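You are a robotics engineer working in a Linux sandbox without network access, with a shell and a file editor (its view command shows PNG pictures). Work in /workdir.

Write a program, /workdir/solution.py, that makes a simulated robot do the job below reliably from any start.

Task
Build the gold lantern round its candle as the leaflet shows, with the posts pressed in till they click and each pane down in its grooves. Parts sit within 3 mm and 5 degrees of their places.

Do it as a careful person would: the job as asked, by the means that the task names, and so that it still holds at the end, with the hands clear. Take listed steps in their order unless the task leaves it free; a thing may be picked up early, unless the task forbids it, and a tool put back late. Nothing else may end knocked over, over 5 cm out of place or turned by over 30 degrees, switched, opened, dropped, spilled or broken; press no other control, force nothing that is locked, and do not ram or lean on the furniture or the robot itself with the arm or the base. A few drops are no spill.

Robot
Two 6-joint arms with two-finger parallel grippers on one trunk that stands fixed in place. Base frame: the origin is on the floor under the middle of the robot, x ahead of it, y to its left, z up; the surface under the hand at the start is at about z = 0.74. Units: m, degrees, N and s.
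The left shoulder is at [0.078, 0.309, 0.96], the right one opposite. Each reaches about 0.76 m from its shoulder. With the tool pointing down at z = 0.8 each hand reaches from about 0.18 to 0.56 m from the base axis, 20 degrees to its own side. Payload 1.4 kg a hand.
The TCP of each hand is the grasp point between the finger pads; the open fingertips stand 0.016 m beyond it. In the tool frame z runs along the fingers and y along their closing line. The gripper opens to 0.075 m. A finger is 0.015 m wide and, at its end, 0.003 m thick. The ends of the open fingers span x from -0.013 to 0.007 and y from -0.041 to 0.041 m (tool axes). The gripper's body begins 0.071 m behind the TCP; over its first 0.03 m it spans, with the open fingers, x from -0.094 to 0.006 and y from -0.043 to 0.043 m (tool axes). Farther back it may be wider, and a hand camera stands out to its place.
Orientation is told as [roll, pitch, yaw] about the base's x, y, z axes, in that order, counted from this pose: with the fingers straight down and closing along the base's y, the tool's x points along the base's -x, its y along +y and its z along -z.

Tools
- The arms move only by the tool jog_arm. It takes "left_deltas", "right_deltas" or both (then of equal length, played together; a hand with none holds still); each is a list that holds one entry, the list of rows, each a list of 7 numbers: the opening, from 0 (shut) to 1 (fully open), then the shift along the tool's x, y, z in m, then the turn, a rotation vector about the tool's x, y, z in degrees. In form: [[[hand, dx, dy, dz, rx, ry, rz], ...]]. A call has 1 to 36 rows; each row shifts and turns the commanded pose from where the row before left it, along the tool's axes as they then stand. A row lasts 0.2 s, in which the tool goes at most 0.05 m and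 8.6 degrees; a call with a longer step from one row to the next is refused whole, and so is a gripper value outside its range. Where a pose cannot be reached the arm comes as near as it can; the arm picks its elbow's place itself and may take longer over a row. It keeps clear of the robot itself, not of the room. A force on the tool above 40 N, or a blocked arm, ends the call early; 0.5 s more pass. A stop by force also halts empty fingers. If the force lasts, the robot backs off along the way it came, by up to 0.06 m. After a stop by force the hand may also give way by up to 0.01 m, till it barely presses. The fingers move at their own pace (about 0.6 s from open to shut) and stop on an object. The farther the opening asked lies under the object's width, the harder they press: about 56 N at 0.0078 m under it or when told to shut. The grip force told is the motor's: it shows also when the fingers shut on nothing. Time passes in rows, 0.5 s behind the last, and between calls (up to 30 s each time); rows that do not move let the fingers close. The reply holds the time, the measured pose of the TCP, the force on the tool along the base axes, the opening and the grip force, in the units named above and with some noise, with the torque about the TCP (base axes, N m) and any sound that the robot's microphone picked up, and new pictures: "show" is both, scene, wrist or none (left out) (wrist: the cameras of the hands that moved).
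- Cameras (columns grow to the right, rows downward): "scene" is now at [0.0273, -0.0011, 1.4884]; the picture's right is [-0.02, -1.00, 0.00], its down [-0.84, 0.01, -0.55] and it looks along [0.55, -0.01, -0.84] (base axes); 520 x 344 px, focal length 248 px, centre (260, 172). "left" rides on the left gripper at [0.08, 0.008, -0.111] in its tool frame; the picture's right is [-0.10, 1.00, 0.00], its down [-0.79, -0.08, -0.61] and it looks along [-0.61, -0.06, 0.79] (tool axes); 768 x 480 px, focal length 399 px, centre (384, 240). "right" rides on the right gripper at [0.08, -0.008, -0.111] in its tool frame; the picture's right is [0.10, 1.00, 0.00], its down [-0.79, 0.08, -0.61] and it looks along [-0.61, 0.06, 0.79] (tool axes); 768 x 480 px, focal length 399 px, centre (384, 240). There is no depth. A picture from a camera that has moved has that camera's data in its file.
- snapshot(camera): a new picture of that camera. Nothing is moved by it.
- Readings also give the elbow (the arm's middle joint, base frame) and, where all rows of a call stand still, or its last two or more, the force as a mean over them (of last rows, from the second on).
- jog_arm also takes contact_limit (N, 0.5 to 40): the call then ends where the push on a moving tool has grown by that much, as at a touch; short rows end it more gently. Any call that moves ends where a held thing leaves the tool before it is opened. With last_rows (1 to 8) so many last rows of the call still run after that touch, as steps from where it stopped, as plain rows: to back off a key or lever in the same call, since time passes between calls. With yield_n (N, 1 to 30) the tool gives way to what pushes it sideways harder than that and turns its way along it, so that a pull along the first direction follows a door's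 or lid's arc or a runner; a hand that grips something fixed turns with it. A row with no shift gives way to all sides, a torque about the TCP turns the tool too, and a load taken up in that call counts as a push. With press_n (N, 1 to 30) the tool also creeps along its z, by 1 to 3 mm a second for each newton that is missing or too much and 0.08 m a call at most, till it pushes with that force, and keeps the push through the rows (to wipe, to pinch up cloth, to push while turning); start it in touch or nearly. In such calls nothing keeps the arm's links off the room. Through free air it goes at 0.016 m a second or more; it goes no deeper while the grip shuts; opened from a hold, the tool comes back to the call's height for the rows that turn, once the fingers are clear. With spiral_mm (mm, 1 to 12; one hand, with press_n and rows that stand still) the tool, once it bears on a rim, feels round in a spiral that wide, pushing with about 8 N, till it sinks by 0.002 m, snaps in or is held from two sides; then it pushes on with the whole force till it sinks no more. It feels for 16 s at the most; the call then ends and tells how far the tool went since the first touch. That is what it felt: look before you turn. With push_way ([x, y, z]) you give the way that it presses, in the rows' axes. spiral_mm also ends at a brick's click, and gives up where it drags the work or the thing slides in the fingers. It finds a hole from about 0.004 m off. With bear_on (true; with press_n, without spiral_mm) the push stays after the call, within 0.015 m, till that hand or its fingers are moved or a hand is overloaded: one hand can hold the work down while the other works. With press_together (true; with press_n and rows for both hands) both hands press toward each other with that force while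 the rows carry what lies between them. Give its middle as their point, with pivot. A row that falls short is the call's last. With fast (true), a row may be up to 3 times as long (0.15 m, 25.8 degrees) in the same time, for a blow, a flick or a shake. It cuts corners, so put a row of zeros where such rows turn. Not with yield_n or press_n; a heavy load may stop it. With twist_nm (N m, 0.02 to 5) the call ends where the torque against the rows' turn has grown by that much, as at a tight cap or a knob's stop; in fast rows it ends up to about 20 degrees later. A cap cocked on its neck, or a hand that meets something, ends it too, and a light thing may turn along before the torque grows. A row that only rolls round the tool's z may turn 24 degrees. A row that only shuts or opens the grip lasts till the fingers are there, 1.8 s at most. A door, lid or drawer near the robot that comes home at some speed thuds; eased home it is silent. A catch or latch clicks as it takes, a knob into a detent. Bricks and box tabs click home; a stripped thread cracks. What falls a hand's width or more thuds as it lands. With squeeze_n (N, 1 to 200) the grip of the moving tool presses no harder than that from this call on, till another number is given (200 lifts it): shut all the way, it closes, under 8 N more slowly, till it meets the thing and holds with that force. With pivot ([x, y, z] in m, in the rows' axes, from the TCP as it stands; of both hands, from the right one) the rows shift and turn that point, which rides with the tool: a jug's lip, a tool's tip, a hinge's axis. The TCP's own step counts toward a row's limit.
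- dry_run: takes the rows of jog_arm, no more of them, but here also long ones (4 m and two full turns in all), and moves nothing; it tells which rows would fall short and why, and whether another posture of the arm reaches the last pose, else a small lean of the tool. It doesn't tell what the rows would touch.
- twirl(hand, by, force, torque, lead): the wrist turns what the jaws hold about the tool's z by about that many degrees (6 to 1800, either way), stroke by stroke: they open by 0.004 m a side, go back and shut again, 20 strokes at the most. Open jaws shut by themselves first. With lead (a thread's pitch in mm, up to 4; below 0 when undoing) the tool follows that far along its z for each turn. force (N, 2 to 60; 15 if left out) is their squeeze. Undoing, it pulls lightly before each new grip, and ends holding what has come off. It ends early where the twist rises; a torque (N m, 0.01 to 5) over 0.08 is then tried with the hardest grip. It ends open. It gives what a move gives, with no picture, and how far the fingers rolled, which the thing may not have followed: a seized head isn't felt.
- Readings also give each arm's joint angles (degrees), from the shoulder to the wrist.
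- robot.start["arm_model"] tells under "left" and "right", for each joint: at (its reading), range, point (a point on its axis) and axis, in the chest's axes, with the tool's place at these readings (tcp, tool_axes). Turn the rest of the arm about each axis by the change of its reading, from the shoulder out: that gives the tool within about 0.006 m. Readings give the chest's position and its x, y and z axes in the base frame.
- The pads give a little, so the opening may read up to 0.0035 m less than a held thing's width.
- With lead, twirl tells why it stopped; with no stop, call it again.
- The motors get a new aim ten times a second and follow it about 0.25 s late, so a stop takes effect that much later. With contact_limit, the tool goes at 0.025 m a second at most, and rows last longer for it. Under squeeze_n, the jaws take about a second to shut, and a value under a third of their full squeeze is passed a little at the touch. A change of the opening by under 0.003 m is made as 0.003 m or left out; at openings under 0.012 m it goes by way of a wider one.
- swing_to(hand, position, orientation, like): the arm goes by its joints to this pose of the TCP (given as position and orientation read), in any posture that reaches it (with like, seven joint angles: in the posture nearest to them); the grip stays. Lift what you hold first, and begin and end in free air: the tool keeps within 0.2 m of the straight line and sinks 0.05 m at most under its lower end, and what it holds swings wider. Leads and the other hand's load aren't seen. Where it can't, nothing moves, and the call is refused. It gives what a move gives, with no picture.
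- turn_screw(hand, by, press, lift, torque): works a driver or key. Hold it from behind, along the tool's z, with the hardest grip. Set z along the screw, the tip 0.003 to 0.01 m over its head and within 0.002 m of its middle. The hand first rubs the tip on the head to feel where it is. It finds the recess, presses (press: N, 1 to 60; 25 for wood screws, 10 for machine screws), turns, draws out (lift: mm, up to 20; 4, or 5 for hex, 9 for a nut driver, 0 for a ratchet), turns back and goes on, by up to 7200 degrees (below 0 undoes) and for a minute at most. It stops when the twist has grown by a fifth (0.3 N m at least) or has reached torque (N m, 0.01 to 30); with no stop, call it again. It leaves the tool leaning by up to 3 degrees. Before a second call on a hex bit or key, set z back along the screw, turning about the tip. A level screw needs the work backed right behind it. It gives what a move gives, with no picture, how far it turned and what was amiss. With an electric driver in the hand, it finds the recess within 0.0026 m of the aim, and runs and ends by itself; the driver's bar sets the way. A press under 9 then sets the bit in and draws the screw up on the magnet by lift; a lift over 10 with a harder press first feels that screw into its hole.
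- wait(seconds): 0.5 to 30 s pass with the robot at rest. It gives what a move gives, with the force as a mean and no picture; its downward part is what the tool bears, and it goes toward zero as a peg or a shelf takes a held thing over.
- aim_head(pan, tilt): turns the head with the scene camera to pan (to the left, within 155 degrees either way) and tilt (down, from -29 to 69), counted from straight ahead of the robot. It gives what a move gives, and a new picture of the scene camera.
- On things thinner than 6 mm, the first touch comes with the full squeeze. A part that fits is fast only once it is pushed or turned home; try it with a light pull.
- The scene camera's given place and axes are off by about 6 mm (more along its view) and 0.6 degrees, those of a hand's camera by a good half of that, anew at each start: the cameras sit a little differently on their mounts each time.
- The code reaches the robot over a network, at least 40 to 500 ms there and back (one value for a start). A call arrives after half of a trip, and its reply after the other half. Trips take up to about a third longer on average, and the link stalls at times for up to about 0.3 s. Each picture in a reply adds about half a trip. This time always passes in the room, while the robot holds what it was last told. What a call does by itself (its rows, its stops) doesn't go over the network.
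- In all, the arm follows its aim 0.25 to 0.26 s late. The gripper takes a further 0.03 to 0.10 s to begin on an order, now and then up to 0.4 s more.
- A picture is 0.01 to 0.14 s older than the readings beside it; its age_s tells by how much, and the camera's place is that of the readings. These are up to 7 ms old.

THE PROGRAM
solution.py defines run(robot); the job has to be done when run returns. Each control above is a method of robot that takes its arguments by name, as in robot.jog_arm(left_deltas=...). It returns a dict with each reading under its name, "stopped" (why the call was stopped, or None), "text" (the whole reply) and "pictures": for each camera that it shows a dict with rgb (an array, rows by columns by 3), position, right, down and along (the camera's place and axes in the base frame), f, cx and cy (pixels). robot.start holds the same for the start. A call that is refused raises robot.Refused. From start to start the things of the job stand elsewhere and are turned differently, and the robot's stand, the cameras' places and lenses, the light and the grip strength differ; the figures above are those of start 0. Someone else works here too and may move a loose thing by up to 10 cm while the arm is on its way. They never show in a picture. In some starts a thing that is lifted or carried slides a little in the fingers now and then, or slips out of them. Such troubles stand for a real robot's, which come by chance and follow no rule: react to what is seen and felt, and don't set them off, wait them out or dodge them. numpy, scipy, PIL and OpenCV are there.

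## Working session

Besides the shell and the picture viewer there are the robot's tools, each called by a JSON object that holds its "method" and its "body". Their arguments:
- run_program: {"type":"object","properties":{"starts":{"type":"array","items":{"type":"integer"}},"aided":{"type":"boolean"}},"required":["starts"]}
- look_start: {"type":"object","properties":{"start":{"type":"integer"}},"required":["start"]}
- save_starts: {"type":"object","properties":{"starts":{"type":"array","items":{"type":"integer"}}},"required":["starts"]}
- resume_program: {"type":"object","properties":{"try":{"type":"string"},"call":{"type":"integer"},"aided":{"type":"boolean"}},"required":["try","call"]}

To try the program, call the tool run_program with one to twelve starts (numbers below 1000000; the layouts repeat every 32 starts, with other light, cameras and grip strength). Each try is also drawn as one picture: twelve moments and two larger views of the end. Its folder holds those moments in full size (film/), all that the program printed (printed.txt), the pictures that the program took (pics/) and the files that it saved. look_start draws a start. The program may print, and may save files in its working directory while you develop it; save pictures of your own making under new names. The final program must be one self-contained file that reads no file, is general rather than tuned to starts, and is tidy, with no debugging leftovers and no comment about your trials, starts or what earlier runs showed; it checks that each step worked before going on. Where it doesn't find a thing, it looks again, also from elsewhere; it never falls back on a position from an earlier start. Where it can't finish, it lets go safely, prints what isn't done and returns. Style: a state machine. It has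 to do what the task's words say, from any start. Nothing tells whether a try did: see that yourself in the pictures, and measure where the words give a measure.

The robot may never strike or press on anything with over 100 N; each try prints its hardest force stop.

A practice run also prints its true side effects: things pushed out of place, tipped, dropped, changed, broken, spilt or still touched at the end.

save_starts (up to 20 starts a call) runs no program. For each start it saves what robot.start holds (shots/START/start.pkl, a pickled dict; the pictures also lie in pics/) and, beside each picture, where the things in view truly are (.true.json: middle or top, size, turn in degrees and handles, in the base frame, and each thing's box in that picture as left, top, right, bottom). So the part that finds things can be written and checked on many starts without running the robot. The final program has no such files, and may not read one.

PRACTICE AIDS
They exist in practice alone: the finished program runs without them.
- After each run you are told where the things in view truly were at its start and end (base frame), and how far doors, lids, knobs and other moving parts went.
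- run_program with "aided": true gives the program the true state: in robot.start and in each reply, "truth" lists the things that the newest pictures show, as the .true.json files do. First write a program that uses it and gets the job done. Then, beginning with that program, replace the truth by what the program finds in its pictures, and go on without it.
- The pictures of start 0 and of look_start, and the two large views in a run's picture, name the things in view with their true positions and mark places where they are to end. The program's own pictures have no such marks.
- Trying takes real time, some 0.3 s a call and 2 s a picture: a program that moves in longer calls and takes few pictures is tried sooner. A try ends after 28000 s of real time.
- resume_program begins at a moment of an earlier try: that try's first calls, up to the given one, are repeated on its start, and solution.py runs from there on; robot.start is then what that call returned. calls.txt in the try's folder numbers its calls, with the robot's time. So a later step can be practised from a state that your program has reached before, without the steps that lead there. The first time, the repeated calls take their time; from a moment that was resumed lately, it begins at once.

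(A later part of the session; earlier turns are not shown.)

```bash
cd /workdir && cat src/32_search.py src/40_arm.py src/44_route.py src/48_bench.py
```

```text
# --------------------------------------------------------------------------
# Searching the whole table for a thing by its colours
# --------------------------------------------------------------------------
CELL = 0.004
SEARCH_X, SEARCH_Y = np.arange(0.05, 0.98, CELL), np.arange(-0.74, 0.74, CELL)


def ramp(values, zero, one):
    return np.clip((values - zero) / (one - zero), 0, 1)


def colour_maps(view):
    """How gold, wooden, pink or cream each pixel is, judged against the table."""
    spots = np.array([(x, y, TABLE) for x in np.arange(0.26, 0.62, 0.01) for y in np.arange(-0.4, 0.4, 0.01)])
    pixels = view.pixels(carry(inv(view.camera.pose()), spots))
    pixels = pixels[view.inside(pixels)]
    tints = sample(view.tints, pixels[None])[0] if len(pixels) > 50 else view.tints[::9, ::9].reshape(-1, 3)
    tints = tints[tints[:, 2] >= np.percentile(tints[:, 2], 90) - 0.9]
    table = np.median(tints[tints[:, 0] <= np.median(tints[:, 0])], 0)
    warm, rosy, light = cv2.split(view.tints - table)
    gold = ramp(rosy, -0.15, -0.3) * ramp(warm, 0.35, 0.6)
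    pink = ramp(rosy, 0.0, 0.08) * ramp(warm, 0.12, 0.28)
    wood = ramp(warm, 0.28, 0.42) * (1 - gold) * (1 - pink)
    cream = ramp(light, 0.15, 0.4) * ramp(warm, 0.08, 0.16) * ramp(warm, 0.5, 0.35)
    bare = ramp(np.abs(warm), 0.25, 0.15) * ramp(light, -0.9, -0.6)
    return {"gold": gold, "pink": pink, "wood": wood, "cream": cream, "tinted": ramp(warm, 0.15, 0.35), "bare": bare}


def table_edge(view):
    """How near the robot the table is seen to reach."""
    xs, ys = np.arange(0.36, 0.19, -0.003), np.arange(-0.4, 0.4, 0.005)
    spots = lattice(xs, ys, [TABLE]).reshape(len(xs), -1, 3)
    bare = sample(colour_maps(view)["bare"], view.pixels(carry(inv(view.camera.pose()), spots))).mean(1)
    return xs[np.append(bare[:-1] > 0.2, False).argmin()]


def colour_pattern(kind):
    """Groups of points (mm) on and round a thing, each with a colour and a
    weight, which is negative where that colour should not be."""
    ball = lattice((-6, 6), (-6, 6), (58,))
    if kind == "base":
        return [("gold", 0.5, border(56, 56, 20, 28)), ("gold", 0.5, lattice((-30, 0, 30), (-30, 0, 30), (20,))),
                ("gold", -0.7, border(78, 78, 10, 30)), ("pink", -1.0, ball)]
    if kind == "roof":
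        return [("gold", 0.6, border(54, 54, 12, 27)), ("pink", 0.4, ball), ("gold", -0.7, border(74, 74, 5, 30))]
    if kind == "candle":
        return [("cream", 1.0, np.vstack([round_points(11, z, 6) for z in (40, 60)])),
                ("cream", -1.0, round_points(45, 40, 16))]
    if kind == "post":
        return [("gold", 1.0, lattice((0,), (0,), range(0, 121, 12))),
                ("gold", -0.9, lattice((-20, 20), (-20, 20), range(0, 121, 24)))]
    if kind == "pane":
        return [("pink", 1.0, lattice((-30, -10, 10, 30), (0,), range(12, 110, 19))),
                ("tinted", -0.7, lattice((-55, 55), (0,), range(0, 121, 24))),
                ("tinted", -0.3, lattice((-30, 0, 30), (0,), (-12, 130)))]
    half_x, half_y, height = {"post block": (115, 28, 20), "pane block": (55, 95, 26)}[kind]
    return [("tinted", 0.5, border(half_x - 8, half_y - 8, height, 25)),
            ("wood", 0.5, border(half_x - 8, half_y - 8, height, 25)),
            ("wood", -0.7, border(half_x + 12, half_y + 12, height / 2, 25))]


def colour_search(view, pattern, yaws, count):
    """The likeliest places on the table for a pattern: (score, x, y, yaw)."""
    maps, back, layers = colour_maps(view), inv(view.camera.pose()), {}
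    grid = np.stack(np.meshgrid(SEARCH_X, SEARCH_Y, [TABLE], indexing="ij"), -1)[:, :, 0]
    pad = int(0.15 / CELL)
    rows, columns = len(SEARCH_X) - 2 * pad, len(SEARCH_Y) - 2 * pad
    scores = np.zeros((len(yaws), rows, columns), np.float32)
    for colour, weight, points in pattern:
        for point in points:
            key = colour, round(point[2] / 5) * 0.005
            if key not in layers:
                pixels = view.pixels(carry(back, grid + Z * key[1]))
                layers[key] = (sample(maps[colour], pixels) * view.inside(pixels)).astype(np.float32)
            for score, yaw in zip(scores, yaws):
                i, j = np.clip(np.rint((rot(Z * yaw) @ point)[:2] / 1000 / CELL).astype(int), -pad, pad) + pad
                score += layers[key][i:i + rows, j:j + columns] * (weight / len(points))
    found = []
    for _ in range(count):
        k, i, j = np.unravel_index(scores.argmax(), scores.shape)
        found.append((float(scores[k, i, j]), SEARCH_X[i + pad], SEARCH_Y[j + pad], yaws[k]))
        scores[:, max(i - 10, 0):i + 11, max(j - 10, 0):j + 11] = -1
    return found


# --------------------------------------------------------------------------
# An arm: where it truly is, and how to move it
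# --------------------------------------------------------------------------
FULL_OPENING = 0.075
SAG = np.array([0, 0.07, 0.03, 0.6, 0.6, 0])
STIFFNESS = np.radians([80, 80, 80, 10, 10, 10])
PLAY = doubt(0.9, 0.9, 0.3, 0.3)


class Trouble(Exception):
    """A step did not work out."""


def distance(A, B):
    """How far apart poses are, a turn counting as it would at 0.2 m."""
    cosine = ((A[..., :3, :3] * B[..., :3, :3]).sum((-1, -2)) - 1) / 2
    return np.linalg.norm(A[..., :3, 3] - B[..., :3, 3], axis=-1) + 0.2 * np.arccos(np.clip(cosine, -1, 1))


def miss(A, B):
    """How far a part is from a pose. Sideways counts most."""
    x, y, z, *turn = offset(inv(B) @ A)
    return norm([x, y, z / 2, *np.multiply(turn, 0.6)]) / 1000


class Arm(Node):
    """The estimated values are the joints' offsets and sag, the shift and lean
    of the arm's foot, and some play at the tool that changes as the arm moves."""

    def __init__(self, robot, belief, side):
        super().__init__(belief, np.r_[1.2, 1.2, 1.2, 2.5, 2.5, 2.5, 0, 0.07, 0.1, 0.4, 0.6, 0, 8, 8, 8, 1, 1, 0, PLAY])
        self.robot, self.side = robot, side
        self.halted, self.clicks, self.weight, self.lifted = None, 0, 0.0, None
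        self.play = slice(self.slots.stop - 6, self.slots.stop)
        self.hear(robot.start)
        self.aim, self.lead, self.asked_opening = self.read, np.eye(4), min(self.opening, FULL_OPENING)
        twist = self.slope()
        belief.expect_small((twist[:3] + np.cross(twist[3:].T, self.point()).T) * 1000, 6.0)
        picture = robot.start["pictures"][side]
        self.told_mount = inv(self.read) @ camera_pose(picture)
        self.camera = Node(belief, np.zeros(6), self.true_mount(picture))
        self.camera.parent = self

    def true_mount(self, picture):
        """The camera's place on the hand, from where it sees the fingers."""
        belief = Belief()
        nominal = pose(self.told_mount[:3, :3], (0.0805, 0.008 * SIDES[self.side], -0.1105))
        camera = Node(belief, doubt(4, 4, 0.3, 0.3), nominal)
        fingers = Thing(belief, "fingers", gripper_shape(self.side, self.opening)[1])
        fit = fit_edges(belief, [View(picture, camera)], [fingers], list)
        return camera.pose() if fit.share() > 0.6 else nominal

    def hear(self, reply):
        R = Rotation.from_euler("xyz", reply[self.side + "_orientation"], degrees=True).as_matrix()
        self.read = pose(R, reply[self.side + "_position"]) @ DOWN
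        self.opening = reply[self.side + "_opening"]

    def view(self):
        picture = self.robot.snapshot(camera=self.side)["pictures"][self.side]
        self.read = camera_pose(picture) @ inv(self.told_mount)
        self.belief.loosen(self.play, PLAY * 0.2)
        return View(picture, self.camera)

    def joints(self):
        return joint_angles(self.side, self.read)[0]

    def frames(self, q, x=None):
        """The true frames for joint readings."""
        x = self.belief.x[self.slots] if x is None else x
        bent = q + x[:6] + (SAG + x[6:12]) * weight_torques(self.side, q)
        frames = about(arm_foot(self.side), nudge(x[12:18])) @ arm_frames(self.side, bent)
        frames[:, 6] = frames[:, 6] @ nudge(x[18:])
        return frames

    def balls(self):
        return shunned(arm_balls(self.frames(self.joints()), self.opening))

    def relative(self, x):
        key = self.read.tobytes() + x.tobytes()
        if getattr(self, "key", None) != key:
            self.key, self.tool = key, self.frames(self.joints(), x)[0, 6]
        return self.tool

    def joints_for(self, goals):
        """The joint readings at which the tool is truly at these poses."""
        q = joint_angles(self.side, goals)
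        for _ in range(3):
            q = joint_angles(self.side, arm_frames(self.side, q)[:, 6] @ np.linalg.inv(self.frames(q)[:, 6]) @ goals)
        return q

    def rows(self, chain):
        return [[self.asked_opening / FULL_OPENING] + (offset(inv(a) @ b) / np.repeat([1000, 1], 3)).tolist()
                for a, b in zip(chain, chain[1:])]

    def allowed(self, aims):
        """Whether the robot would follow these commands."""
        rows = self.rows([self.aim] + list(aims)[::-(len(aims) // 36 + 1)][::-1])
        return "fall short" not in self.robot.dry_run(**{self.side + "_deltas": [rows]})["text"]

    def send(self, aims, step=0.045):
        """Command these poses in turn, in rows no longer than step."""
        before, chain = self.joints(), [self.aim]
        for aim in aims:
            start = chain[-1]
            count = int(max(distance(start, aim) / step, norm(offset(inv(start) @ aim)[3:]) / 8.3)) + 1
            chain += [blend(start, aim, (k + 1) / count) for k in range(count)]
        rows = self.rows(chain)
        for first in range(0, len(rows), 36):
            reply = self.robot.jog_arm(**{self.side + "_deltas": [rows[first:first + 36]]})
            self.hear(reply)
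            self.clicks += "snap" in reply["text"]
            self.aim = chain[min(first + 36, len(rows))]
            self.halted = reply["stopped"] or ("out of reach" if "out of reach" in reply["text"] else None)
            if self.halted:
                self.aim, self.lead = self.read, np.eye(4)
                break
        keep = 0.95 * np.exp(-norm(self.joints() - before) / 40)
        self.belief.loosen(self.play, PLAY * np.sqrt(1 - keep ** 2), keep)

    def bent(self, q, push):
        """The posture to command so that the soft joints, at the readings q, bear the load and push down."""
        frames = arm_frames(self.side, q)
        return q + joint_torques(self.side, frames, frames[:, 6, :3, 3], Z * (self.weight - push)) / STIFFNESS

    def aims_for(self, q, push=0.0):
        return arm_frames(self.side, self.bent(q, push))[:, 6]

    def move(self, goal, step=0.012):
        """Go straight to a true pose. The command leads it by what friction has asked for lately."""
        q = self.joints_for(goal)
        if joint_room(q[0]) < -5:
            raise Trouble(f"the {self.side} arm cannot reach there")
        self.send(self.lead @ self.aims_for(q), step)
        if self.halted:
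            raise Trouble(f"the {self.side} arm was halted: {self.halted}")

    def steer(self, goal, step=0.008):
        """Move, and learn from the miss for the next move."""
        self.move(goal, step)
        self.lead = blend(np.eye(4), goal @ inv(self.pose()), 0.5) @ self.lead

    def settle(self, goal, tolerance, part=np.eye(4)):
        """Steer till a part, given in the tool's frame, is close enough to where it should be."""
        for _ in range(8):
            if miss(self.pose() @ part, goal @ part) < tolerance:
                break
            self.steer(goal)

    def relax(self):
        """Stop pushing."""
        self.lead, aims = np.eye(4), self.aims_for(self.joints())
        if distance(self.aim, aims[0]) > 0.003:
            self.send(aims, 0.02)

    def holds(self, width):
        return max(0.0015, width - 0.004) < self.opening < width + 0.002

    def grip(self, opening):
        self.asked_opening = min(opening, FULL_OPENING)
        self.send([self.aim] * 2)


# --------------------------------------------------------------------------
# Routes through free air
# --------------------------------------------------------------------------
def way_points(side, ends, count, random):
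    """Random postures round the straight way: some with bent joints, some with the tool shifted."""
    q = ends[0] + (ends[1] - ends[0]) * random.choice([0, 0.1, 0.3, 0.5, 0.7, 0.9, 1], (count, 1))
    scatter = random.normal(size=(count, 6)) * random.uniform(0.2, 1.2, (count, 1))
    tools = arm_frames(side, q)[:, 6]
    tools[:, :3, 3] += np.c_[scatter[:, :2], np.abs(scatter[:, 2])] * 0.07
    q = np.vstack([q + scatter * [10, 22, 22, 25, 12, 12], joint_angles(side, tools)])
    return q[joint_room(q) > 3]


def find_route(arm, goal, obstacles, opening, load, margin, random):
    """Legs that lead from the arm's posture to the goal with a margin to everything, or None.
    A leg is closely spaced joint readings and the gap at each. A load is kept low, over the table."""
    ends = np.array([arm.joints(), goal])
    frames = arm.frames(ends)
    end_balls, end_tools = arm_balls(frames, opening, load), frames[:, 6]
    end_gaps = obstacles.gaps(end_balls) - 0.001
    extent = (np.abs(end_balls[..., :2]) + end_balls[..., 3:]).max((0, 1))
    bounds = np.maximum(extent + 0.015, (0.53, 0.56))
    nearest = min(end_tools[:, 0, 3].min() - 0.015, 0.34) if load else 0.0

    def check(q):
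        frames = arm.frames(q)
        rows = arm_balls(frames, opening, load)
        gaps = obstacles.gaps(rows)
        needed = np.minimum(margin, (end_gaps + 0.2 * distance(frames[:, 6, None], end_tools)).min(1))
        within = (np.abs(rows[..., :2]) + rows[..., 3:] < bounds).all((1, 2)) & (frames[:, 6, 0, 3] > nearest)
        return gaps, (gaps >= needed) & within

    def stretch(a, b):
        return np.linspace(a, b, int(np.abs(b - a) @ [0.6, 0.6, 0.5, 0.4, 0.4, 0.2] / 0.45) + 2)[1:]

    nodes, tried = ends, {}
    for count in (0, 90, 150):
        extra = np.vstack([ends, way_points(arm.side, ends, count, random)]) if count else ends
        nodes = np.vstack([nodes, extra[2:][check(extra)[1][2:]]])
        tools = arm.frames(nodes)[:, 6]
        heights = np.maximum(tools[:, 2, 3] - end_tools[:, 2, 3].min(), 0) * bool(load)
        costs = distance(tools[:, None], tools) * (1 + 4 * (heights[:, None] + heights)) + 0.03
        for _ in range(250):
            lengths, before = dijkstra(costs, indices=0, return_predecessors=True)
            if lengths[1] > 50:
                break
            order = [1]
            while order[0]:
                order.insert(0, before[order[0]])
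            legs = list(zip(order, order[1:]))
            for a, b in legs:
                if (a, b) not in tried:
                    q = stretch(nodes[a], nodes[b])
                    tried[a, b] = (q, *check(q))
                if not tried[a, b][2].all():
                    costs[a, b] = costs[b, a] = 99
                    break
            else:
                return [tried[leg][:2] for leg in legs]
    return None


def paced(arm, legs):
    """Poses to command, one a row: slower at corners and where the gap is small."""
    aims = [arm.aim]
    for q, gaps in legs:
        tools = arm.aims_for(q)
        left = np.minimum(distance(tools, aims[-1]), distance(tools, tools[-1]))
        steps = np.clip(np.minimum(gaps, 0.012 + 0.7 * left), 0.008, 0.04)
        for k, T in enumerate(tools):
            ahead = tools[min(k + 1, len(tools) - 1)]
            turn = norm(rotvec(aims[-1][:3, :3].T @ ahead[:3, :3]))
            if k == len(tools) - 1 or distance(aims[-1], ahead) > steps[k] or turn > 8:
                aims.append(T)
    return aims[1:]


# --------------------------------------------------------------------------
# The bench: all things, and keeping track of them
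# --------------------------------------------------------------------------
POST_HOLES = [shift(x, 0, 0.02) for x in (-0.09, -0.03, 0.03, 0.09)]
PANE_SLOTS = [shift(0, y, 0.006) for y in (-0.075, -0.025, 0.025, 0.075)]
PERIODS = {"base": 90, "roof": 90, "candle": 1, "post block": 180, "pane block": 180}


class Bench:
    def __init__(self, robot):
        self.robot, self.belief, self.random = robot, Belief(), np.random.default_rng(1)
        self.left, self.right = self.arms = [Arm(robot, self.belief, side) for side in SIDES]
        self.head, self.edge = Node(self.belief, [3.5, 3.5, 7, 0.5, 0.5, 0.5]), None
        kinds = ["base", "roof", "post block", "pane block", "candle"] + ["post"] * 4 + ["pane"] * 4
        self.things = [Thing(self.belief, kind) for kind in kinds]
        self.base, self.roof, self.post_block, self.pane_block, self.candle = self.things[:5]
        self.posts, self.panes = self.things[5:9], self.things[9:]
        for post, hole in zip(self.posts, POST_HOLES):
            post.put(self.post_block, hole, doubt(0.3, 0.2, 0.4, 0.8))
        for pane, slot in zip(self.panes, PANE_SLOTS):
            pane.put(self.pane_block, slot, [0.7, 0.4, 0.2, 0.6, 0.2, 0.4])

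    def other(self, arm):
        return self.right if arm is self.left else self.left

    def placed(self):
        return [thing for thing in self.things if thing.placed()]

    def family(self, head):
        """A thing or an arm's load, with all that rides on it."""
        members = [head] if isinstance(head, Thing) else []
        for thing in self.things:
            if thing.parent is head and thing.known:
                members += self.family(thing)
        return members

    def load(self, arm):
        return [moved_balls(inv(arm.pose()) @ thing.pose(), BALLS[thing.kind]) for thing in self.family(arm)]

    def obstacles(self, arm, without=(), other_arm=True):
        things = [(thing.kind, thing.pose()) for thing in self.placed()
                  if thing not in without and thing not in self.family(arm)]
        return Obstacles(things, self.other(arm).balls() if other_arm else (), side=arm.side)

    def on_table(self, rows):
        """Whether sets of balls lie wholly behind the table's near edge."""
        return (rows[..., 0] - rows[..., 3]).min(-1) > self.edge + 0.005

    def screens(self):
        screens = [(PLATFORM_SHAPE, PLATFORM, 0.005)]
        for arm in self.arms:
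            frames = arm.frames(arm.joints())[0]
            screens.append((gripper_shape(arm.side, arm.opening)[0], frames[6], 0.001))
            screens += [(shape, frames[link], 0.0) for link, shape in LIMB_SHAPES.items()]
        return screens

    def scene_view(self, pan=0):
        self.robot.aim_head(pan=pan, tilt=52)
        picture = self.robot.snapshot(camera="scene")["pictures"]["scene"]
        self.head.local = camera_pose(picture)
        return View(picture, self.head, noise=2.0)

    def fit(self, views, things=None):
        return fit_edges(self.belief, views, self.placed() if things is None else things, self.screens)

    def judge(self, views):
        """Fit the belief to views. Gives the things that are seen where they are
        believed to be, and those that should show but do not."""
        def poor(fit):
            return [thing for thing in fit.met if fit.count(thing) >= 25 and fit.share(thing) < 0.55]

        saved, things = self.belief.save(), self.placed()
        fit = self.fit(views)
        suspects, missing, astray = poor(fit), [], fit.share() < 0.55
        for _ in range(2):
            if not poor(fit):
                break
            self.belief.restore(saved)
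            for thing in suspects:
                thing.loosen(self.stray(thing) * (thing not in missing))
            for arm in self.arms:
                self.belief.loosen(arm.play, PLAY * 4 * (astray and any(view.camera is arm.camera for view in views)))
            fit = self.fit(views, [thing for thing in things if thing not in missing])
            missing += poor(fit)
        if poor(fit) or fit.share() < 0.55:
            self.belief.restore(saved)
            return [], missing
        return [thing for thing in fit.met if fit.count(thing) >= 20 and fit.share(thing) >= 0.55], missing

    @staticmethod
    def stray(thing):
        """How far a thing may have got from its place and still be fitted."""
        if thing.parent is ROOM:
            return doubt(7, 0.1, 0.05, 5)
        return doubt(3, 4, 3, 3) if isinstance(thing.parent, Arm) else doubt(1, 3, 1.5, 1.5)

    def look(self, *arms):
        return self.judge([arm.view() for arm in arms])

    def route(self, arm, goal):
        """Commands that take the tool to a true pose, clear of everything; None if there are none."""
        q, obstacles = arm.joints_for(goal), self.obstacles(arm)
        opening = arm.opening if self.family(arm) else max(arm.opening, arm.asked_opening)
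        for margin, wary in ((0.025, 0.0), (0.014, 0.0), (0.014, 0.02), (0.007, 0.0), (0.007, 0.01)):
            obstacles.balls = self.other(arm).balls() + [0, 0, 0, wary]
            legs = find_route(arm, q[0], obstacles, opening, self.load(arm), margin, self.random)
            if legs and arm.allowed(paced(arm, legs)):
                return paced(arm, legs)
        return None

    def travel(self, arm, *goals):
        """Go to the first of these poses that there is a way to."""
        for goal in goals:
            aims = self.route(arm, goal)
            if aims:
                arm.lead = np.eye(4)
                arm.send(aims)
                if arm.halted or distance(arm.pose(), goal) > 0.03:
                    raise Trouble(f"the {arm.side} arm did not get there: {arm.halted}")
                return
        raise Trouble(f"the {arm.side} arm has no free way")

    def park(self, arm):
        """Take a hand aside; with a load, back to where it lifted that."""
        s = SIDES[arm.side]
        goal = arm.lifted if self.family(arm) else tool_pose((0.27, 0.40 * s, 1.03), 15 * s, 20)
        if distance(arm.pose(), goal) > 0.03:
            self.travel(arm, goal)

    def pattern(self, thing):
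        riders = [rider for rider in self.family(thing)[1:] if rider.kind in ("post", "pane")]
        own = 0.5 if riders else 1.0
        groups = [(colour, weight * own, points) for colour, weight, points in colour_pattern(thing.kind)]
        for rider in riders:
            colour, weight, points = colour_pattern(rider.kind)[0]
            groups.append((colour, weight * 0.5 / len(riders), carry(rider.local, points / 1000) * 1000))
        return groups

    def search(self, thing, view):
        """Look for a thing all over the table. Tells whether it was found."""
        thing.known = False
        taken, saved, trials = Obstacles([(t.kind, t.pose()) for t in self.placed()], table=False), self.belief.save(), []
        yaws = np.arange(0, 360 if self.family(thing)[1:] else PERIODS[thing.kind], 6)
        for score, x, y, yaw in colour_search(view, self.pattern(thing), yaws, 6):
            T = standing(x, y, yaw, TABLE)
            if score < 0.45 or taken.gaps(moved_balls(T, BALLS[thing.kind])) < -0.012:
                continue
            thing.put(ROOM, T, doubt(6, 0.1, 0.05, 4))
            fit = self.fit([view])
            trials.append((score + fit.share(*self.family(thing)), score, T, self.belief.save()))
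            self.belief.restore(saved)
        thing.known = False
        if trials:
            merit, _, thing.local, state = max(trials, key=lambda trial: trial[0])
            thing.known = merit > 1.45
            if thing.known:
                self.belief.restore(state)
        return thing.known
```

```bash
cd /workdir && cat src/52_plan.py src/56_skills.py
```

```text
# --------------------------------------------------------------------------
# Choosing grips, a place to watch from, and a site for the base
# --------------------------------------------------------------------------
PAD = shift(-0.002, 0, 0.007)
SOCKETS = [spin(90 * k) @ shift(0.048, 0.048, 0.02) for k in range(4)]
GROOVES = [spin(90 * k) @ shift(0, 0.048, 0.02) for k in range(4)]
CANDLE_PLACE, ROOF_PLACE = shift(z=0.02), shift(z=0.132)
POST_HEIGHT = 0.12
JOSTLED = doubt(0.5, 0, 0, 0.5)
WEIGHTS = {"base": 7.0, "roof": 2.3, "candle": 0.7, "post": 0.5, "pane": 0.6}


class Handling:
    """How a kind of thing is held. holds are (cost, tool pose in the thing's frame);
    the thing looks the same after a turn by period. Lengths are in m."""

    def __init__(self, holds, period, width, opening, back, lift, rise, push=0.0):
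        self.costs, self.holds = (np.array(column) for column in zip(*holds))
        self.turns = turns(2, np.arange(0, 360, period))
        self.width, self.opening, self.back, self.lift, self.rise = width, opening, back, lift, rise
        self.push = push

    def tools(self, T):
        """Tool poses for each hold and each turn, with the thing at T."""
        return T @ self.turns @ self.holds[:, None]


def holds(point, yaws, tilts, best_tilt, at=PAD):
    return [(abs(tilt - best_tilt) / 60, tool_pose(point, yaw, tilt) @ inv(at)) for yaw in yaws for tilt in tilts]


HANDLING = {
    "candle": Handling(holds((0, 0, 0.045), [0], range(0, 66, 8), 16), 15, 0.04, 0.075, 0.055, 0.02, 0.025),
    "post": Handling(holds((0, 0, 0.087), [0], range(8, 56, 6), 22), 90, 0.018, 0.042, 0.055, 0.026, 0.026, 36),
    "pane": Handling(holds((0, 0, 0.105), [0], range(-30, 46, 5), 20), 180, 0.004, 0.026, 0.04, 0.028, 0.132),
    "roof": Handling(holds((0, 0, 0.058), range(0, 90, 15), range(0, 46, 9), 18), 90, 0.028, 0.06, 0.045, 0.02, 0.026),
    "base": Handling(holds((0, 0, 0.0225), range(0, 90, 15), range(0, 41, 8), 8, shift(0.004, 0, 0.016)), 90,
                     0.05, 0.075, 0.04, 0.008, 0.008),
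}


def ease(arm, handling, T, obstacles, lift, push=0.0):
    """For each hold and turn, from 1 down to 0 or less: how well the arm reaches a thing
    at T, pushes it down, lifts it and backs off from it, clear of the obstacles."""
    tools = handling.tools(T)
    flat = tools.reshape(-1, 4, 4)
    phases = np.stack([flat, flat @ shift(z=-handling.back), shift(z=lift) @ flat], 1)
    quality = np.full(len(flat), -1.0)
    near = joint_room(joint_angles(arm.side, flat)) > -7
    if near.any():
        q = arm.joints_for(phases[near].reshape(-1, 4, 4))
        gaps = obstacles.gaps(arm_balls(arm.frames(q), handling.opening))
        quality[near] = np.minimum((joint_room(q) - 1) / 20, (gaps - 0.002) / 0.012).reshape(-1, 3).min(1)
        if push:
            q = arm.bent(q[::3], push)
            gaps = Obstacles([], table=False, side=arm.side).gaps(arm_balls(arm_frames(arm.side, q), handling.width))
            quality[near] = np.minimum(quality[near], np.minimum(joint_room(q) / 8, gaps / 0.015))
    return np.minimum(quality, 1).reshape(tools.shape[:2])


def strain(quality):
    return np.where(quality > 0, (1 - quality) ** 2 * 2, np.inf)


def best_grip(bench, thing, goal, arms, handling=None):
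    """The cheapest way to take a thing to a goal: (cost, arm, tool pose in the thing's frame)."""
    handling, options = handling or HANDLING[thing.kind], []
    for arm in arms:
        here, there = (bench.obstacles(arm, without, other_arm=False) for without in ([thing], bench.family(thing)))
        take = strain(ease(arm, handling, thing.pose(), here, handling.lift))
        leave = strain(ease(arm, handling, goal, there, handling.rise, handling.push)).min(1)
        costs = take + (leave + handling.costs)[:, None]
        hold, turn = np.unravel_index(costs.argmin(), costs.shape)
        options.append((costs[hold, turn], arm, handling.turns[turn] @ handling.holds[hold]))
    return min(options, key=lambda option: option[0])


def best_turn(bench, arm, thing, goal, handling):
    """Of the poses at the goal that look alike, the easiest for a held thing, and its cost."""
    held = Handling([(0, inv(thing.pose()) @ arm.pose())], 360 / len(handling.turns), handling.width,
                    handling.opening, handling.back, handling.lift, handling.rise, handling.push)
    costs = strain(ease(arm, held, goal, bench.obstacles(arm, other_arm=False), held.rise, held.push))[0]
    costs = costs + 0.1 * distance(held.tools(goal)[0], arm.pose())
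    return held.turns[costs.argmin()], costs.min()


def best_views(bench, arm, target, points, across=None, busy=None):
    """A few tool poses from which the arm's camera sees points round a target well, if
    possible at right angles to a direction. busy gives tool poses and the load of
    the other arm, the first of them as it will stand for the picture."""
    obstacles, other = bench.obstacles(arm, other_arm=busy is None), bench.other(arm)
    screens = [(thing.shape, thing.pose(), -0.001) for thing in bench.placed() if thing.parent is not other]
    screens.append((PLATFORM_SHAPE, PLATFORM, 0.0))
    frames = other.frames(other.joints() if busy is None else other.joints_for(busy[0]))
    if busy is not None:
        obstacles.balls = shunned(arm_balls(frames, 0.045, busy[1]))
    screens += [(shape, frames[0, link], 0.0) for link, shape in LIMB_SHAPES.items()]
    screens.append((gripper_shape(other.side, other.opening)[0], frames[0, 6], 0.0))
    tools, merits = [], []
    for yaw, slope, span in itertools.product(range(-180, 180, 15), (16, 26, 37, 49, 62), (0.23, 0.28, 0.34, 0.42)):
        way = -tool_pose((0, 0, 0), yaw, 90 - slope)[:3, 2]
        T = tool_pose((0, 0, 0), yaw, 62 - slope)
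        T[:3, 3] = target + way * span - T[:3, :3] @ arm.camera.local[:3, 3]
        tools.append(T)
        merits.append((1.15 - (0 if across is None else (way @ across) ** 2)) * np.cos(np.radians(slope - 20)) / span)
    tools, merits = np.array(tools), np.array(merits)
    near = joint_room(joint_angles(arm.side, tools)) > 8
    tools, merits = tools[near], merits[near]
    q = arm.joints_for(tools)
    rows = arm_balls(arm.frames(q), FULL_OPENING)
    inside = (np.abs(rows[..., :2]) + rows[..., 3:] < np.maximum((0.55, 0.56), np.abs(target[:2]))).all((1, 2))
    free = inside & (joint_room(q) > 4) & (obstacles.gaps(rows) > 0.018)
    own, best = gripper_shape(arm.side, FULL_OPENING)[0], [(0.0, None)] * 4
    for merit, T in sorted(zip(merits[free], tools[free]), key=lambda pair: -pair[0]):
        if merit <= best[-1][0]:
            break
        camera = T @ arm.camera.local
        seen = carry(inv(camera), points)
        shown = (np.abs(seen[:, :2]) < seen[:, 2:] * (0.9, 0.57)).all(1)
        shown &= ~hidden_by(screens + [(own, T, 0.003)], camera[:3, 3], points)
        merit *= shown.mean() ** 2 * (1 - 0.3 * min(1, float(distance(T, arm.pose())) / 0.3))
        best = sorted(best + [(merit, T)], key=lambda pair: -pair[0])[:4]
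    return [T for merit, T in best if merit > 0]


def site_cost(bench, site, movable):
    """How hard it would be to build on a base at this site; infinite if it cannot be done."""
    lantern = [("post", site @ socket) for socket in SOCKETS]
    cost = 0.0
    for arm, parts, places in ((bench.left, bench.posts, SOCKETS), (bench.right, bench.panes, GROOVES),
                               (bench.left, [bench.roof], [ROOF_PLACE])):
        handling, worst = HANDLING[parts[0].kind], 0.0
        obstacles = bench.obstacles(arm, movable + parts[:1] * (len(parts) == 1), other_arm=False)
        leave = [strain(ease(arm, handling, site @ place, obstacles, handling.rise, handling.push)).min(1)
                 for place in places]
        for part in (part for part in parts if part.placed() and part.parent is not bench.base):
            around = bench.obstacles(arm, movable + parts, other_arm=False)
            take = strain(ease(arm, handling, part.pose(), around, handling.lift)).min(1)
            if take.min() == np.inf:
                take = handling.costs
            else:
                around.things += lantern
                take = strain(ease(arm, handling, part.pose(), around, handling.lift)).min(1)
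            worst = max(worst, *[(take + place + handling.costs).min() for place in leave])
        cost += worst
    return cost


def best_site(bench, movable):
    """Where the base should stand, and the cost. Things in movable are not in the way."""
    here = bench.base.pose()
    others = Obstacles([(thing.kind, thing.pose()) for thing in bench.placed() if thing not in movable], table=False)
    sites = np.array([standing(x, y, yaw, TABLE) for x, y, yaw in
                      lattice(np.arange(0.28, 0.45, 0.02), np.arange(-0.21, 0.1, 0.02), (-12, 3, 18))])
    sites = sites[bench.on_table(moved_balls(sites, BALLS["base"]))]
    gaps = others.gaps(moved_balls(sites, BALLS["base"]))
    guesses = np.linalg.norm(sites[:, :2, 3] - (0.33, -0.06), axis=1) * 4 + np.abs(sites[:, 1, 0] - 0.05) * 0.5
    guesses += np.where(gaps > 0.015, ramp(gaps, 0.05, 0.015) * 0.5, np.inf)
    best = (site_cost(bench, here, movable) - 0.2 + norm(here[:2, 3] - (0.33, -0.06)) * 4, here)
    for _ in range(12):
        k = guesses.argmin()
        if guesses[k] < best[0]:
            best = min(best, (guesses[k] + site_cost(bench, sites[k], movable), sites[k]), key=lambda pair: pair[0])
        guesses[distance(sites, sites[k]) < 0.03] = np.inf
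    return best


def best_draw(bench, panes, groove):
    """A pane to hold the pane block by, the grip, and a shift of the block that brings all panes in reach."""
    block, arm, handling = bench.pane_block, bench.right, HANDLING["pane"]
    home, family = block.local, bench.family(block)
    others = Obstacles([(thing.kind, thing.pose()) for thing in bench.placed() if thing not in family], table=False)
    handle = min(panes, key=lambda pane: norm(pane.point()[:2] - arm_foot(arm.side)[:2]))

    def handle_costs():
        return strain(ease(arm, handling, handle.pose(), bench.obstacles(arm, [handle], other_arm=False), 0))

    start, first, options = block.pose(), handle_costs(), [(np.inf, None, None, None)]
    inward = bearing(arm_foot(arm.side) - block.point())
    for turn, length in itertools.product((0, -20, 20, -45, 45), np.arange(0.03, 0.2, 0.025)):
        way = pose(t=heading(inward + turn) * length)
        swept = moved_balls(np.array([blend(start, way @ start, part) for part in np.linspace(0, 1, 8)]), BALLS[block.kind])
        gaps = others.gaps(swept)
        if gaps.min() > min(0.012, gaps[0] - 0.001) and bench.on_table(swept[-1]):
            block.local = way @ home
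            costs = first + handle_costs() + handling.costs[:, None]
            hold, k = np.unravel_index(costs.argmin(), costs.shape)
            worst = max(best_grip(bench, pane, groove, [arm])[0] for pane in panes if pane is not handle)
            options.append((costs.min() / 2 + worst + 3 * length + abs(turn) / 200, handle,
                            handling.turns[k] @ handling.holds[hold], way))
            block.local = home
    return min(options, key=lambda option: option[0])


# --------------------------------------------------------------------------
# Taking things and setting them in
# --------------------------------------------------------------------------
def see(bench, wanted, *arms):
    """Look with these hands, and insist that each wanted thing, or what rides on it, shows where it should."""
    for _ in range(2):
        seen, missing = bench.look(*arms)
        lost = [thing for thing in wanted if sum((t in seen) - (t in missing) for t in bench.family(thing)) < 1]
        if not lost:
            return
    raise Trouble(f"the {lost[0].kind} is not seen where it should be")


def grip(bench, arm, thing, hold):
    """Grip a thing with the tool at hold, given in the thing's frame."""
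    def short_of(length):
        return thing.pose() @ hold @ shift(z=-length)

    handling = HANDLING[thing.kind]
    arm.asked_opening = handling.opening
    bench.park(bench.other(arm))
    for _ in range(3):
        bench.travel(arm, short_of(handling.back))
        see(bench, [thing], arm)
        if distance(arm.pose(), short_of(handling.back)) < 0.015:
            break
    arm.settle(short_of(handling.back - 0.015), 0.003)
    arm.steer(short_of(0.006))
    see(bench, [thing], arm)
    arm.settle(short_of(0), 0.0014)
    arm.grip(0.0)
    if not arm.holds(handling.width):
        raise Trouble(f"the fingers missed the {thing.kind}")


def take(bench, arm, thing, hold):
    """Grip a thing and lift it. The fingers centre it and turn it square to them."""
    grip(bench, arm, thing, hold)
    hold = hold @ nudge(offset(inv(thing.pose() @ hold) @ arm.pose()) * [1, 0, 1, 0, 1, 0])
    thing.parent.loosen(JOSTLED)
    thing.put(arm, inv(hold), doubt(1, 1, 1.5, 1), (hold @ PAD)[:3, 3])
    lifted = shift(z=HANDLING[thing.kind].lift) @ arm.pose()
    arm.weight, arm.lead = sum(WEIGHTS[part.kind] for part in bench.family(arm)), np.eye(4)
    arm.lifted = lifted
    arm.settle(lifted, 0.0025)
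    see(bench, [thing], arm)


def drag_block(bench, arm, handle, hold, way):
    """Slide the pane block over the table by one of its panes."""
    block, handling = handle.parent, HANDLING[handle.kind]
    grip(bench, arm, handle, hold)
    start, first = arm.pose(), block.local
    try:
        for part in np.linspace(0, 1, int(norm(way[:3, 3]) / 0.015) + 2)[1:]:
            arm.steer(blend(start, way @ start, part))
        arm.settle(way @ start, 0.003)
    finally:
        block.local = shift(*(arm.point() - start[:3, 3])[:2]) @ first
        block.loosen(doubt(3, 0, 0, 3))
    arm.relax()
    arm.grip(handling.opening)
    arm.steer(arm.pose() @ shift(z=-handling.back), 0.012)
    see(bench, [block], arm)


def back_off(bench, arm):
    """Get a hand out of a tight place: upward with a load, else backward."""
    load = bench.load(arm)
    lengths = np.arange(0, 0.14 if load else 0.07, 0.01)
    tools = np.array([shift(z=k) @ arm.pose() if load else arm.pose() @ shift(z=-k) for k in lengths])
    q = arm.joints_for(tools)
    gaps = bench.obstacles(arm, other_arm=False).gaps(arm_balls(arm.frames(q), arm.opening, load))
    best = np.where(np.minimum.accumulate(joint_room(q)) > -2, np.minimum(gaps, 0.02), -1).argmax()
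    for tool in tools[1:best + 1][::-2][::-1]:
        arm.steer(tool)


class Carry:
    """A thing in a hand, bound for a place on another thing."""

    def __init__(self, bench, thing, onto, place):
        self.bench, self.thing, self.onto, self.place = bench, thing, onto, place
        self.arm, self.eyes, self.handling = thing.parent, [thing.parent], HANDLING[thing.kind]
        turn, cost = best_turn(bench, self.arm, thing, onto.pose() @ place, self.handling)
        if cost == np.inf:
            raise Trouble(f"the {thing.kind} cannot be set in as it is held")
        self.place, self.landmarks = place @ turn, []

    def tool(self, away):
        """The tool's pose when the thing is this far away from its place."""
        return self.onto.pose() @ self.place @ away @ inv(self.thing.pose()) @ self.arm.pose()

    def away(self):
        return inv(self.onto.pose() @ self.place) @ self.thing.pose()

    def height(self):
        return self.away()[2, 3]

    def look(self):
        see(self.bench, [self.thing] + self.landmarks, *self.eyes)

    def arrive(self):
        self.bench.park(self.bench.other(self.arm))
        for _ in range(3):
            self.bench.travel(self.arm, self.tool(shift(z=self.handling.rise)))
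            self.thing.loosen(doubt(1, 1, 1, 1))
            self.look()
            if distance(self.arm.pose(), self.tool(shift(z=self.handling.rise))) < 0.02:
                return
        raise Trouble(f"the {self.thing.kind} does not get over its place")

    def watch(self, points, across):
        """Bring the other hand to where it sees some points at the place, across a direction."""
        other, points = self.bench.other(self.arm), carry(self.onto.pose() @ self.place, points)
        tools = np.array([self.tool(shift(z=self.handling.rise * part)) for part in (1, 0.5, 0)])
        goals = best_views(self.bench, other, points.mean(0), points, across, (tools, self.bench.load(self.arm)))
        if goals:
            other.asked_opening = FULL_OPENING
            self.bench.travel(other, *goals)
            self.bench.look(other)
            self.eyes, self.landmarks = [self.arm, other], [self.onto]

    def steer(self, *aways):
        for away in aways:
            self.arm.steer(self.tool(away))

    def settle(self, away, tolerance):
        self.arm.settle(self.tool(away), tolerance, inv(self.arm.pose()) @ self.thing.pose())

    def touched(self):
        """Look again after a touch, which may have moved things a little."""
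        self.thing.loosen(doubt(0.3, 0.5, 0.4, 0.3))
        self.onto.loosen(JOSTLED)
        self.bench.belief.loosen(self.arm.play, PLAY * 0.7)
        self.look()

    def let_go(self):
        self.arm.weight = 0.0
        self.arm.relax()
        self.arm.grip(self.handling.opening)
        if self.onto is ROOM:
            T = self.thing.pose()
            self.thing.put(ROOM, standing(*T[:2, 3], yaw_of(T), TABLE), doubt(2.5, 0.1, 0.05, 1.5))
        else:
            self.thing.put(self.onto, self.place, doubt(0.5, 2, 0.7, 0.7))
        self.onto.loosen(JOSTLED)
        self.arm.steer(self.arm.pose() @ shift(z=-self.handling.back), 0.012)
        self.look()


def lower_base(job):
    bench, arm, over = job.bench, job.arm, shift(z=job.handling.rise)
    path = np.array([blend(arm.pose(), job.tool(over), part) for part in np.linspace(0, 1, 25)])
    q, obstacles = arm.joints_for(path), bench.obstacles(arm)
    obstacles.floor = 0.0
    gaps = obstacles.gaps(arm_balls(arm.frames(q), arm.opening, bench.load(arm)))
    if joint_room(q).min() > 0 and gaps.min() > min(0.008, gaps[0] - 0.001):
        for tool in path[6::6]:
            arm.steer(tool, 0.012)
    else:
        job.arrive()
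    job.thing.loosen(doubt(1, 1, 1, 1))
    job.look()
    job.steer(shift(z=0.004), np.eye(4), shift(z=-0.003))


def lower_candle(job):
    job.landmarks = [job.onto]
    job.arrive()
    job.steer(shift(z=0.016))
    job.look()
    job.settle(shift(z=0.012), 0.0012)
    job.steer(shift(z=0.006), shift(z=0.002), shift(z=-0.001))
    job.touched()
    if job.height() > 0.003:
        raise Trouble("the candle did not go into the ring")


def press_post(job):
    arm = job.arm
    job.arrive()
    job.watch(lattice((-0.011, 0.011), (-0.011, 0.011), (0.002, 0.015, 0.04)),
              heading(bearing(job.thing.point() - arm.camera.point())))
    for _ in range(4):
        job.steer(shift(z=0.021))
        job.look()
        job.steer(shift(z=0.018))
        job.settle(shift(z=0.0155), 0.0009)
        job.steer(shift(z=0.012), shift(z=0.008), shift(z=0.004))
        if job.height() < 0.009:
            break
        arm.relax()
    else:
        raise Trouble("the post does not find its socket")
    job.steer(shift(z=0.001))
    q, clicks = arm.joints(), arm.clicks
    for force in range(8, 50, 4):
        if len(job.eyes) > 1 and not arm.allowed(arm.aims_for(q, force)):
            job.bench.park(job.eyes.pop())
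        arm.send(arm.aims_for(q, force), 0.01)
        if arm.clicks > clicks or arm.halted:
            break
    arm.send(arm.aims_for(q), 0.015)
    if arm.clicks == clicks:
        raise Trouble("the post did not click")


def slide_pane(job):
    """One corner goes into its groove first, and its post guides the other corner in."""
    def cocked(x, z, tilt=3.0):
        return pose(rot(Y * tilt), (x / 1000, 0, POST_HEIGHT + z / 1000))

    job.arrive()
    job.watch(lattice((-0.043, -0.035, 0.035, 0.043), [0], (0.11, 0.123, 0.135)),
              (job.onto.pose() @ job.place)[:3, 0])
    for _ in range(4):
        job.steer(cocked(-1, 11))
        job.look()
        job.steer(cocked(-1, 7))
        job.settle(cocked(-1.2, 4.5), 0.0009)
        job.steer(cocked(-1.2, 1.5), cocked(-1, -1), cocked(0.6, -3), cocked(1.2, -6), cocked(1.2, -9, 2))
        job.touched()
        if job.height() < POST_HEIGHT - 0.005:
            break
        job.arm.relax()
    else:
        raise Trouble("the pane does not find its grooves")
    for z in (0.105, 0.09, 0.07, 0.05, 0.03, 0.012, 0.003, -0.002):
        job.steer(shift(z=z))
    job.touched()


def lower_roof(job):
    job.arrive()
    job.watch(lattice((-0.06, 0.06), (-0.06, 0.06), (-0.1, -0.05, -0.01, 0.02)),
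              heading(bearing(job.thing.point() - job.arm.camera.point())))
    for _ in range(4):
        job.steer(shift(z=0.018))
        job.look()
        job.steer(shift(z=0.014))
        job.settle(shift(z=0.0105), 0.0009)
        job.steer(shift(z=0.007), shift(z=0.003), shift(z=-0.001))
        job.touched()
        if job.height() < 0.0028:
            return
        job.arm.relax()
    raise Trouble("the roof does not go down over the posts")
```

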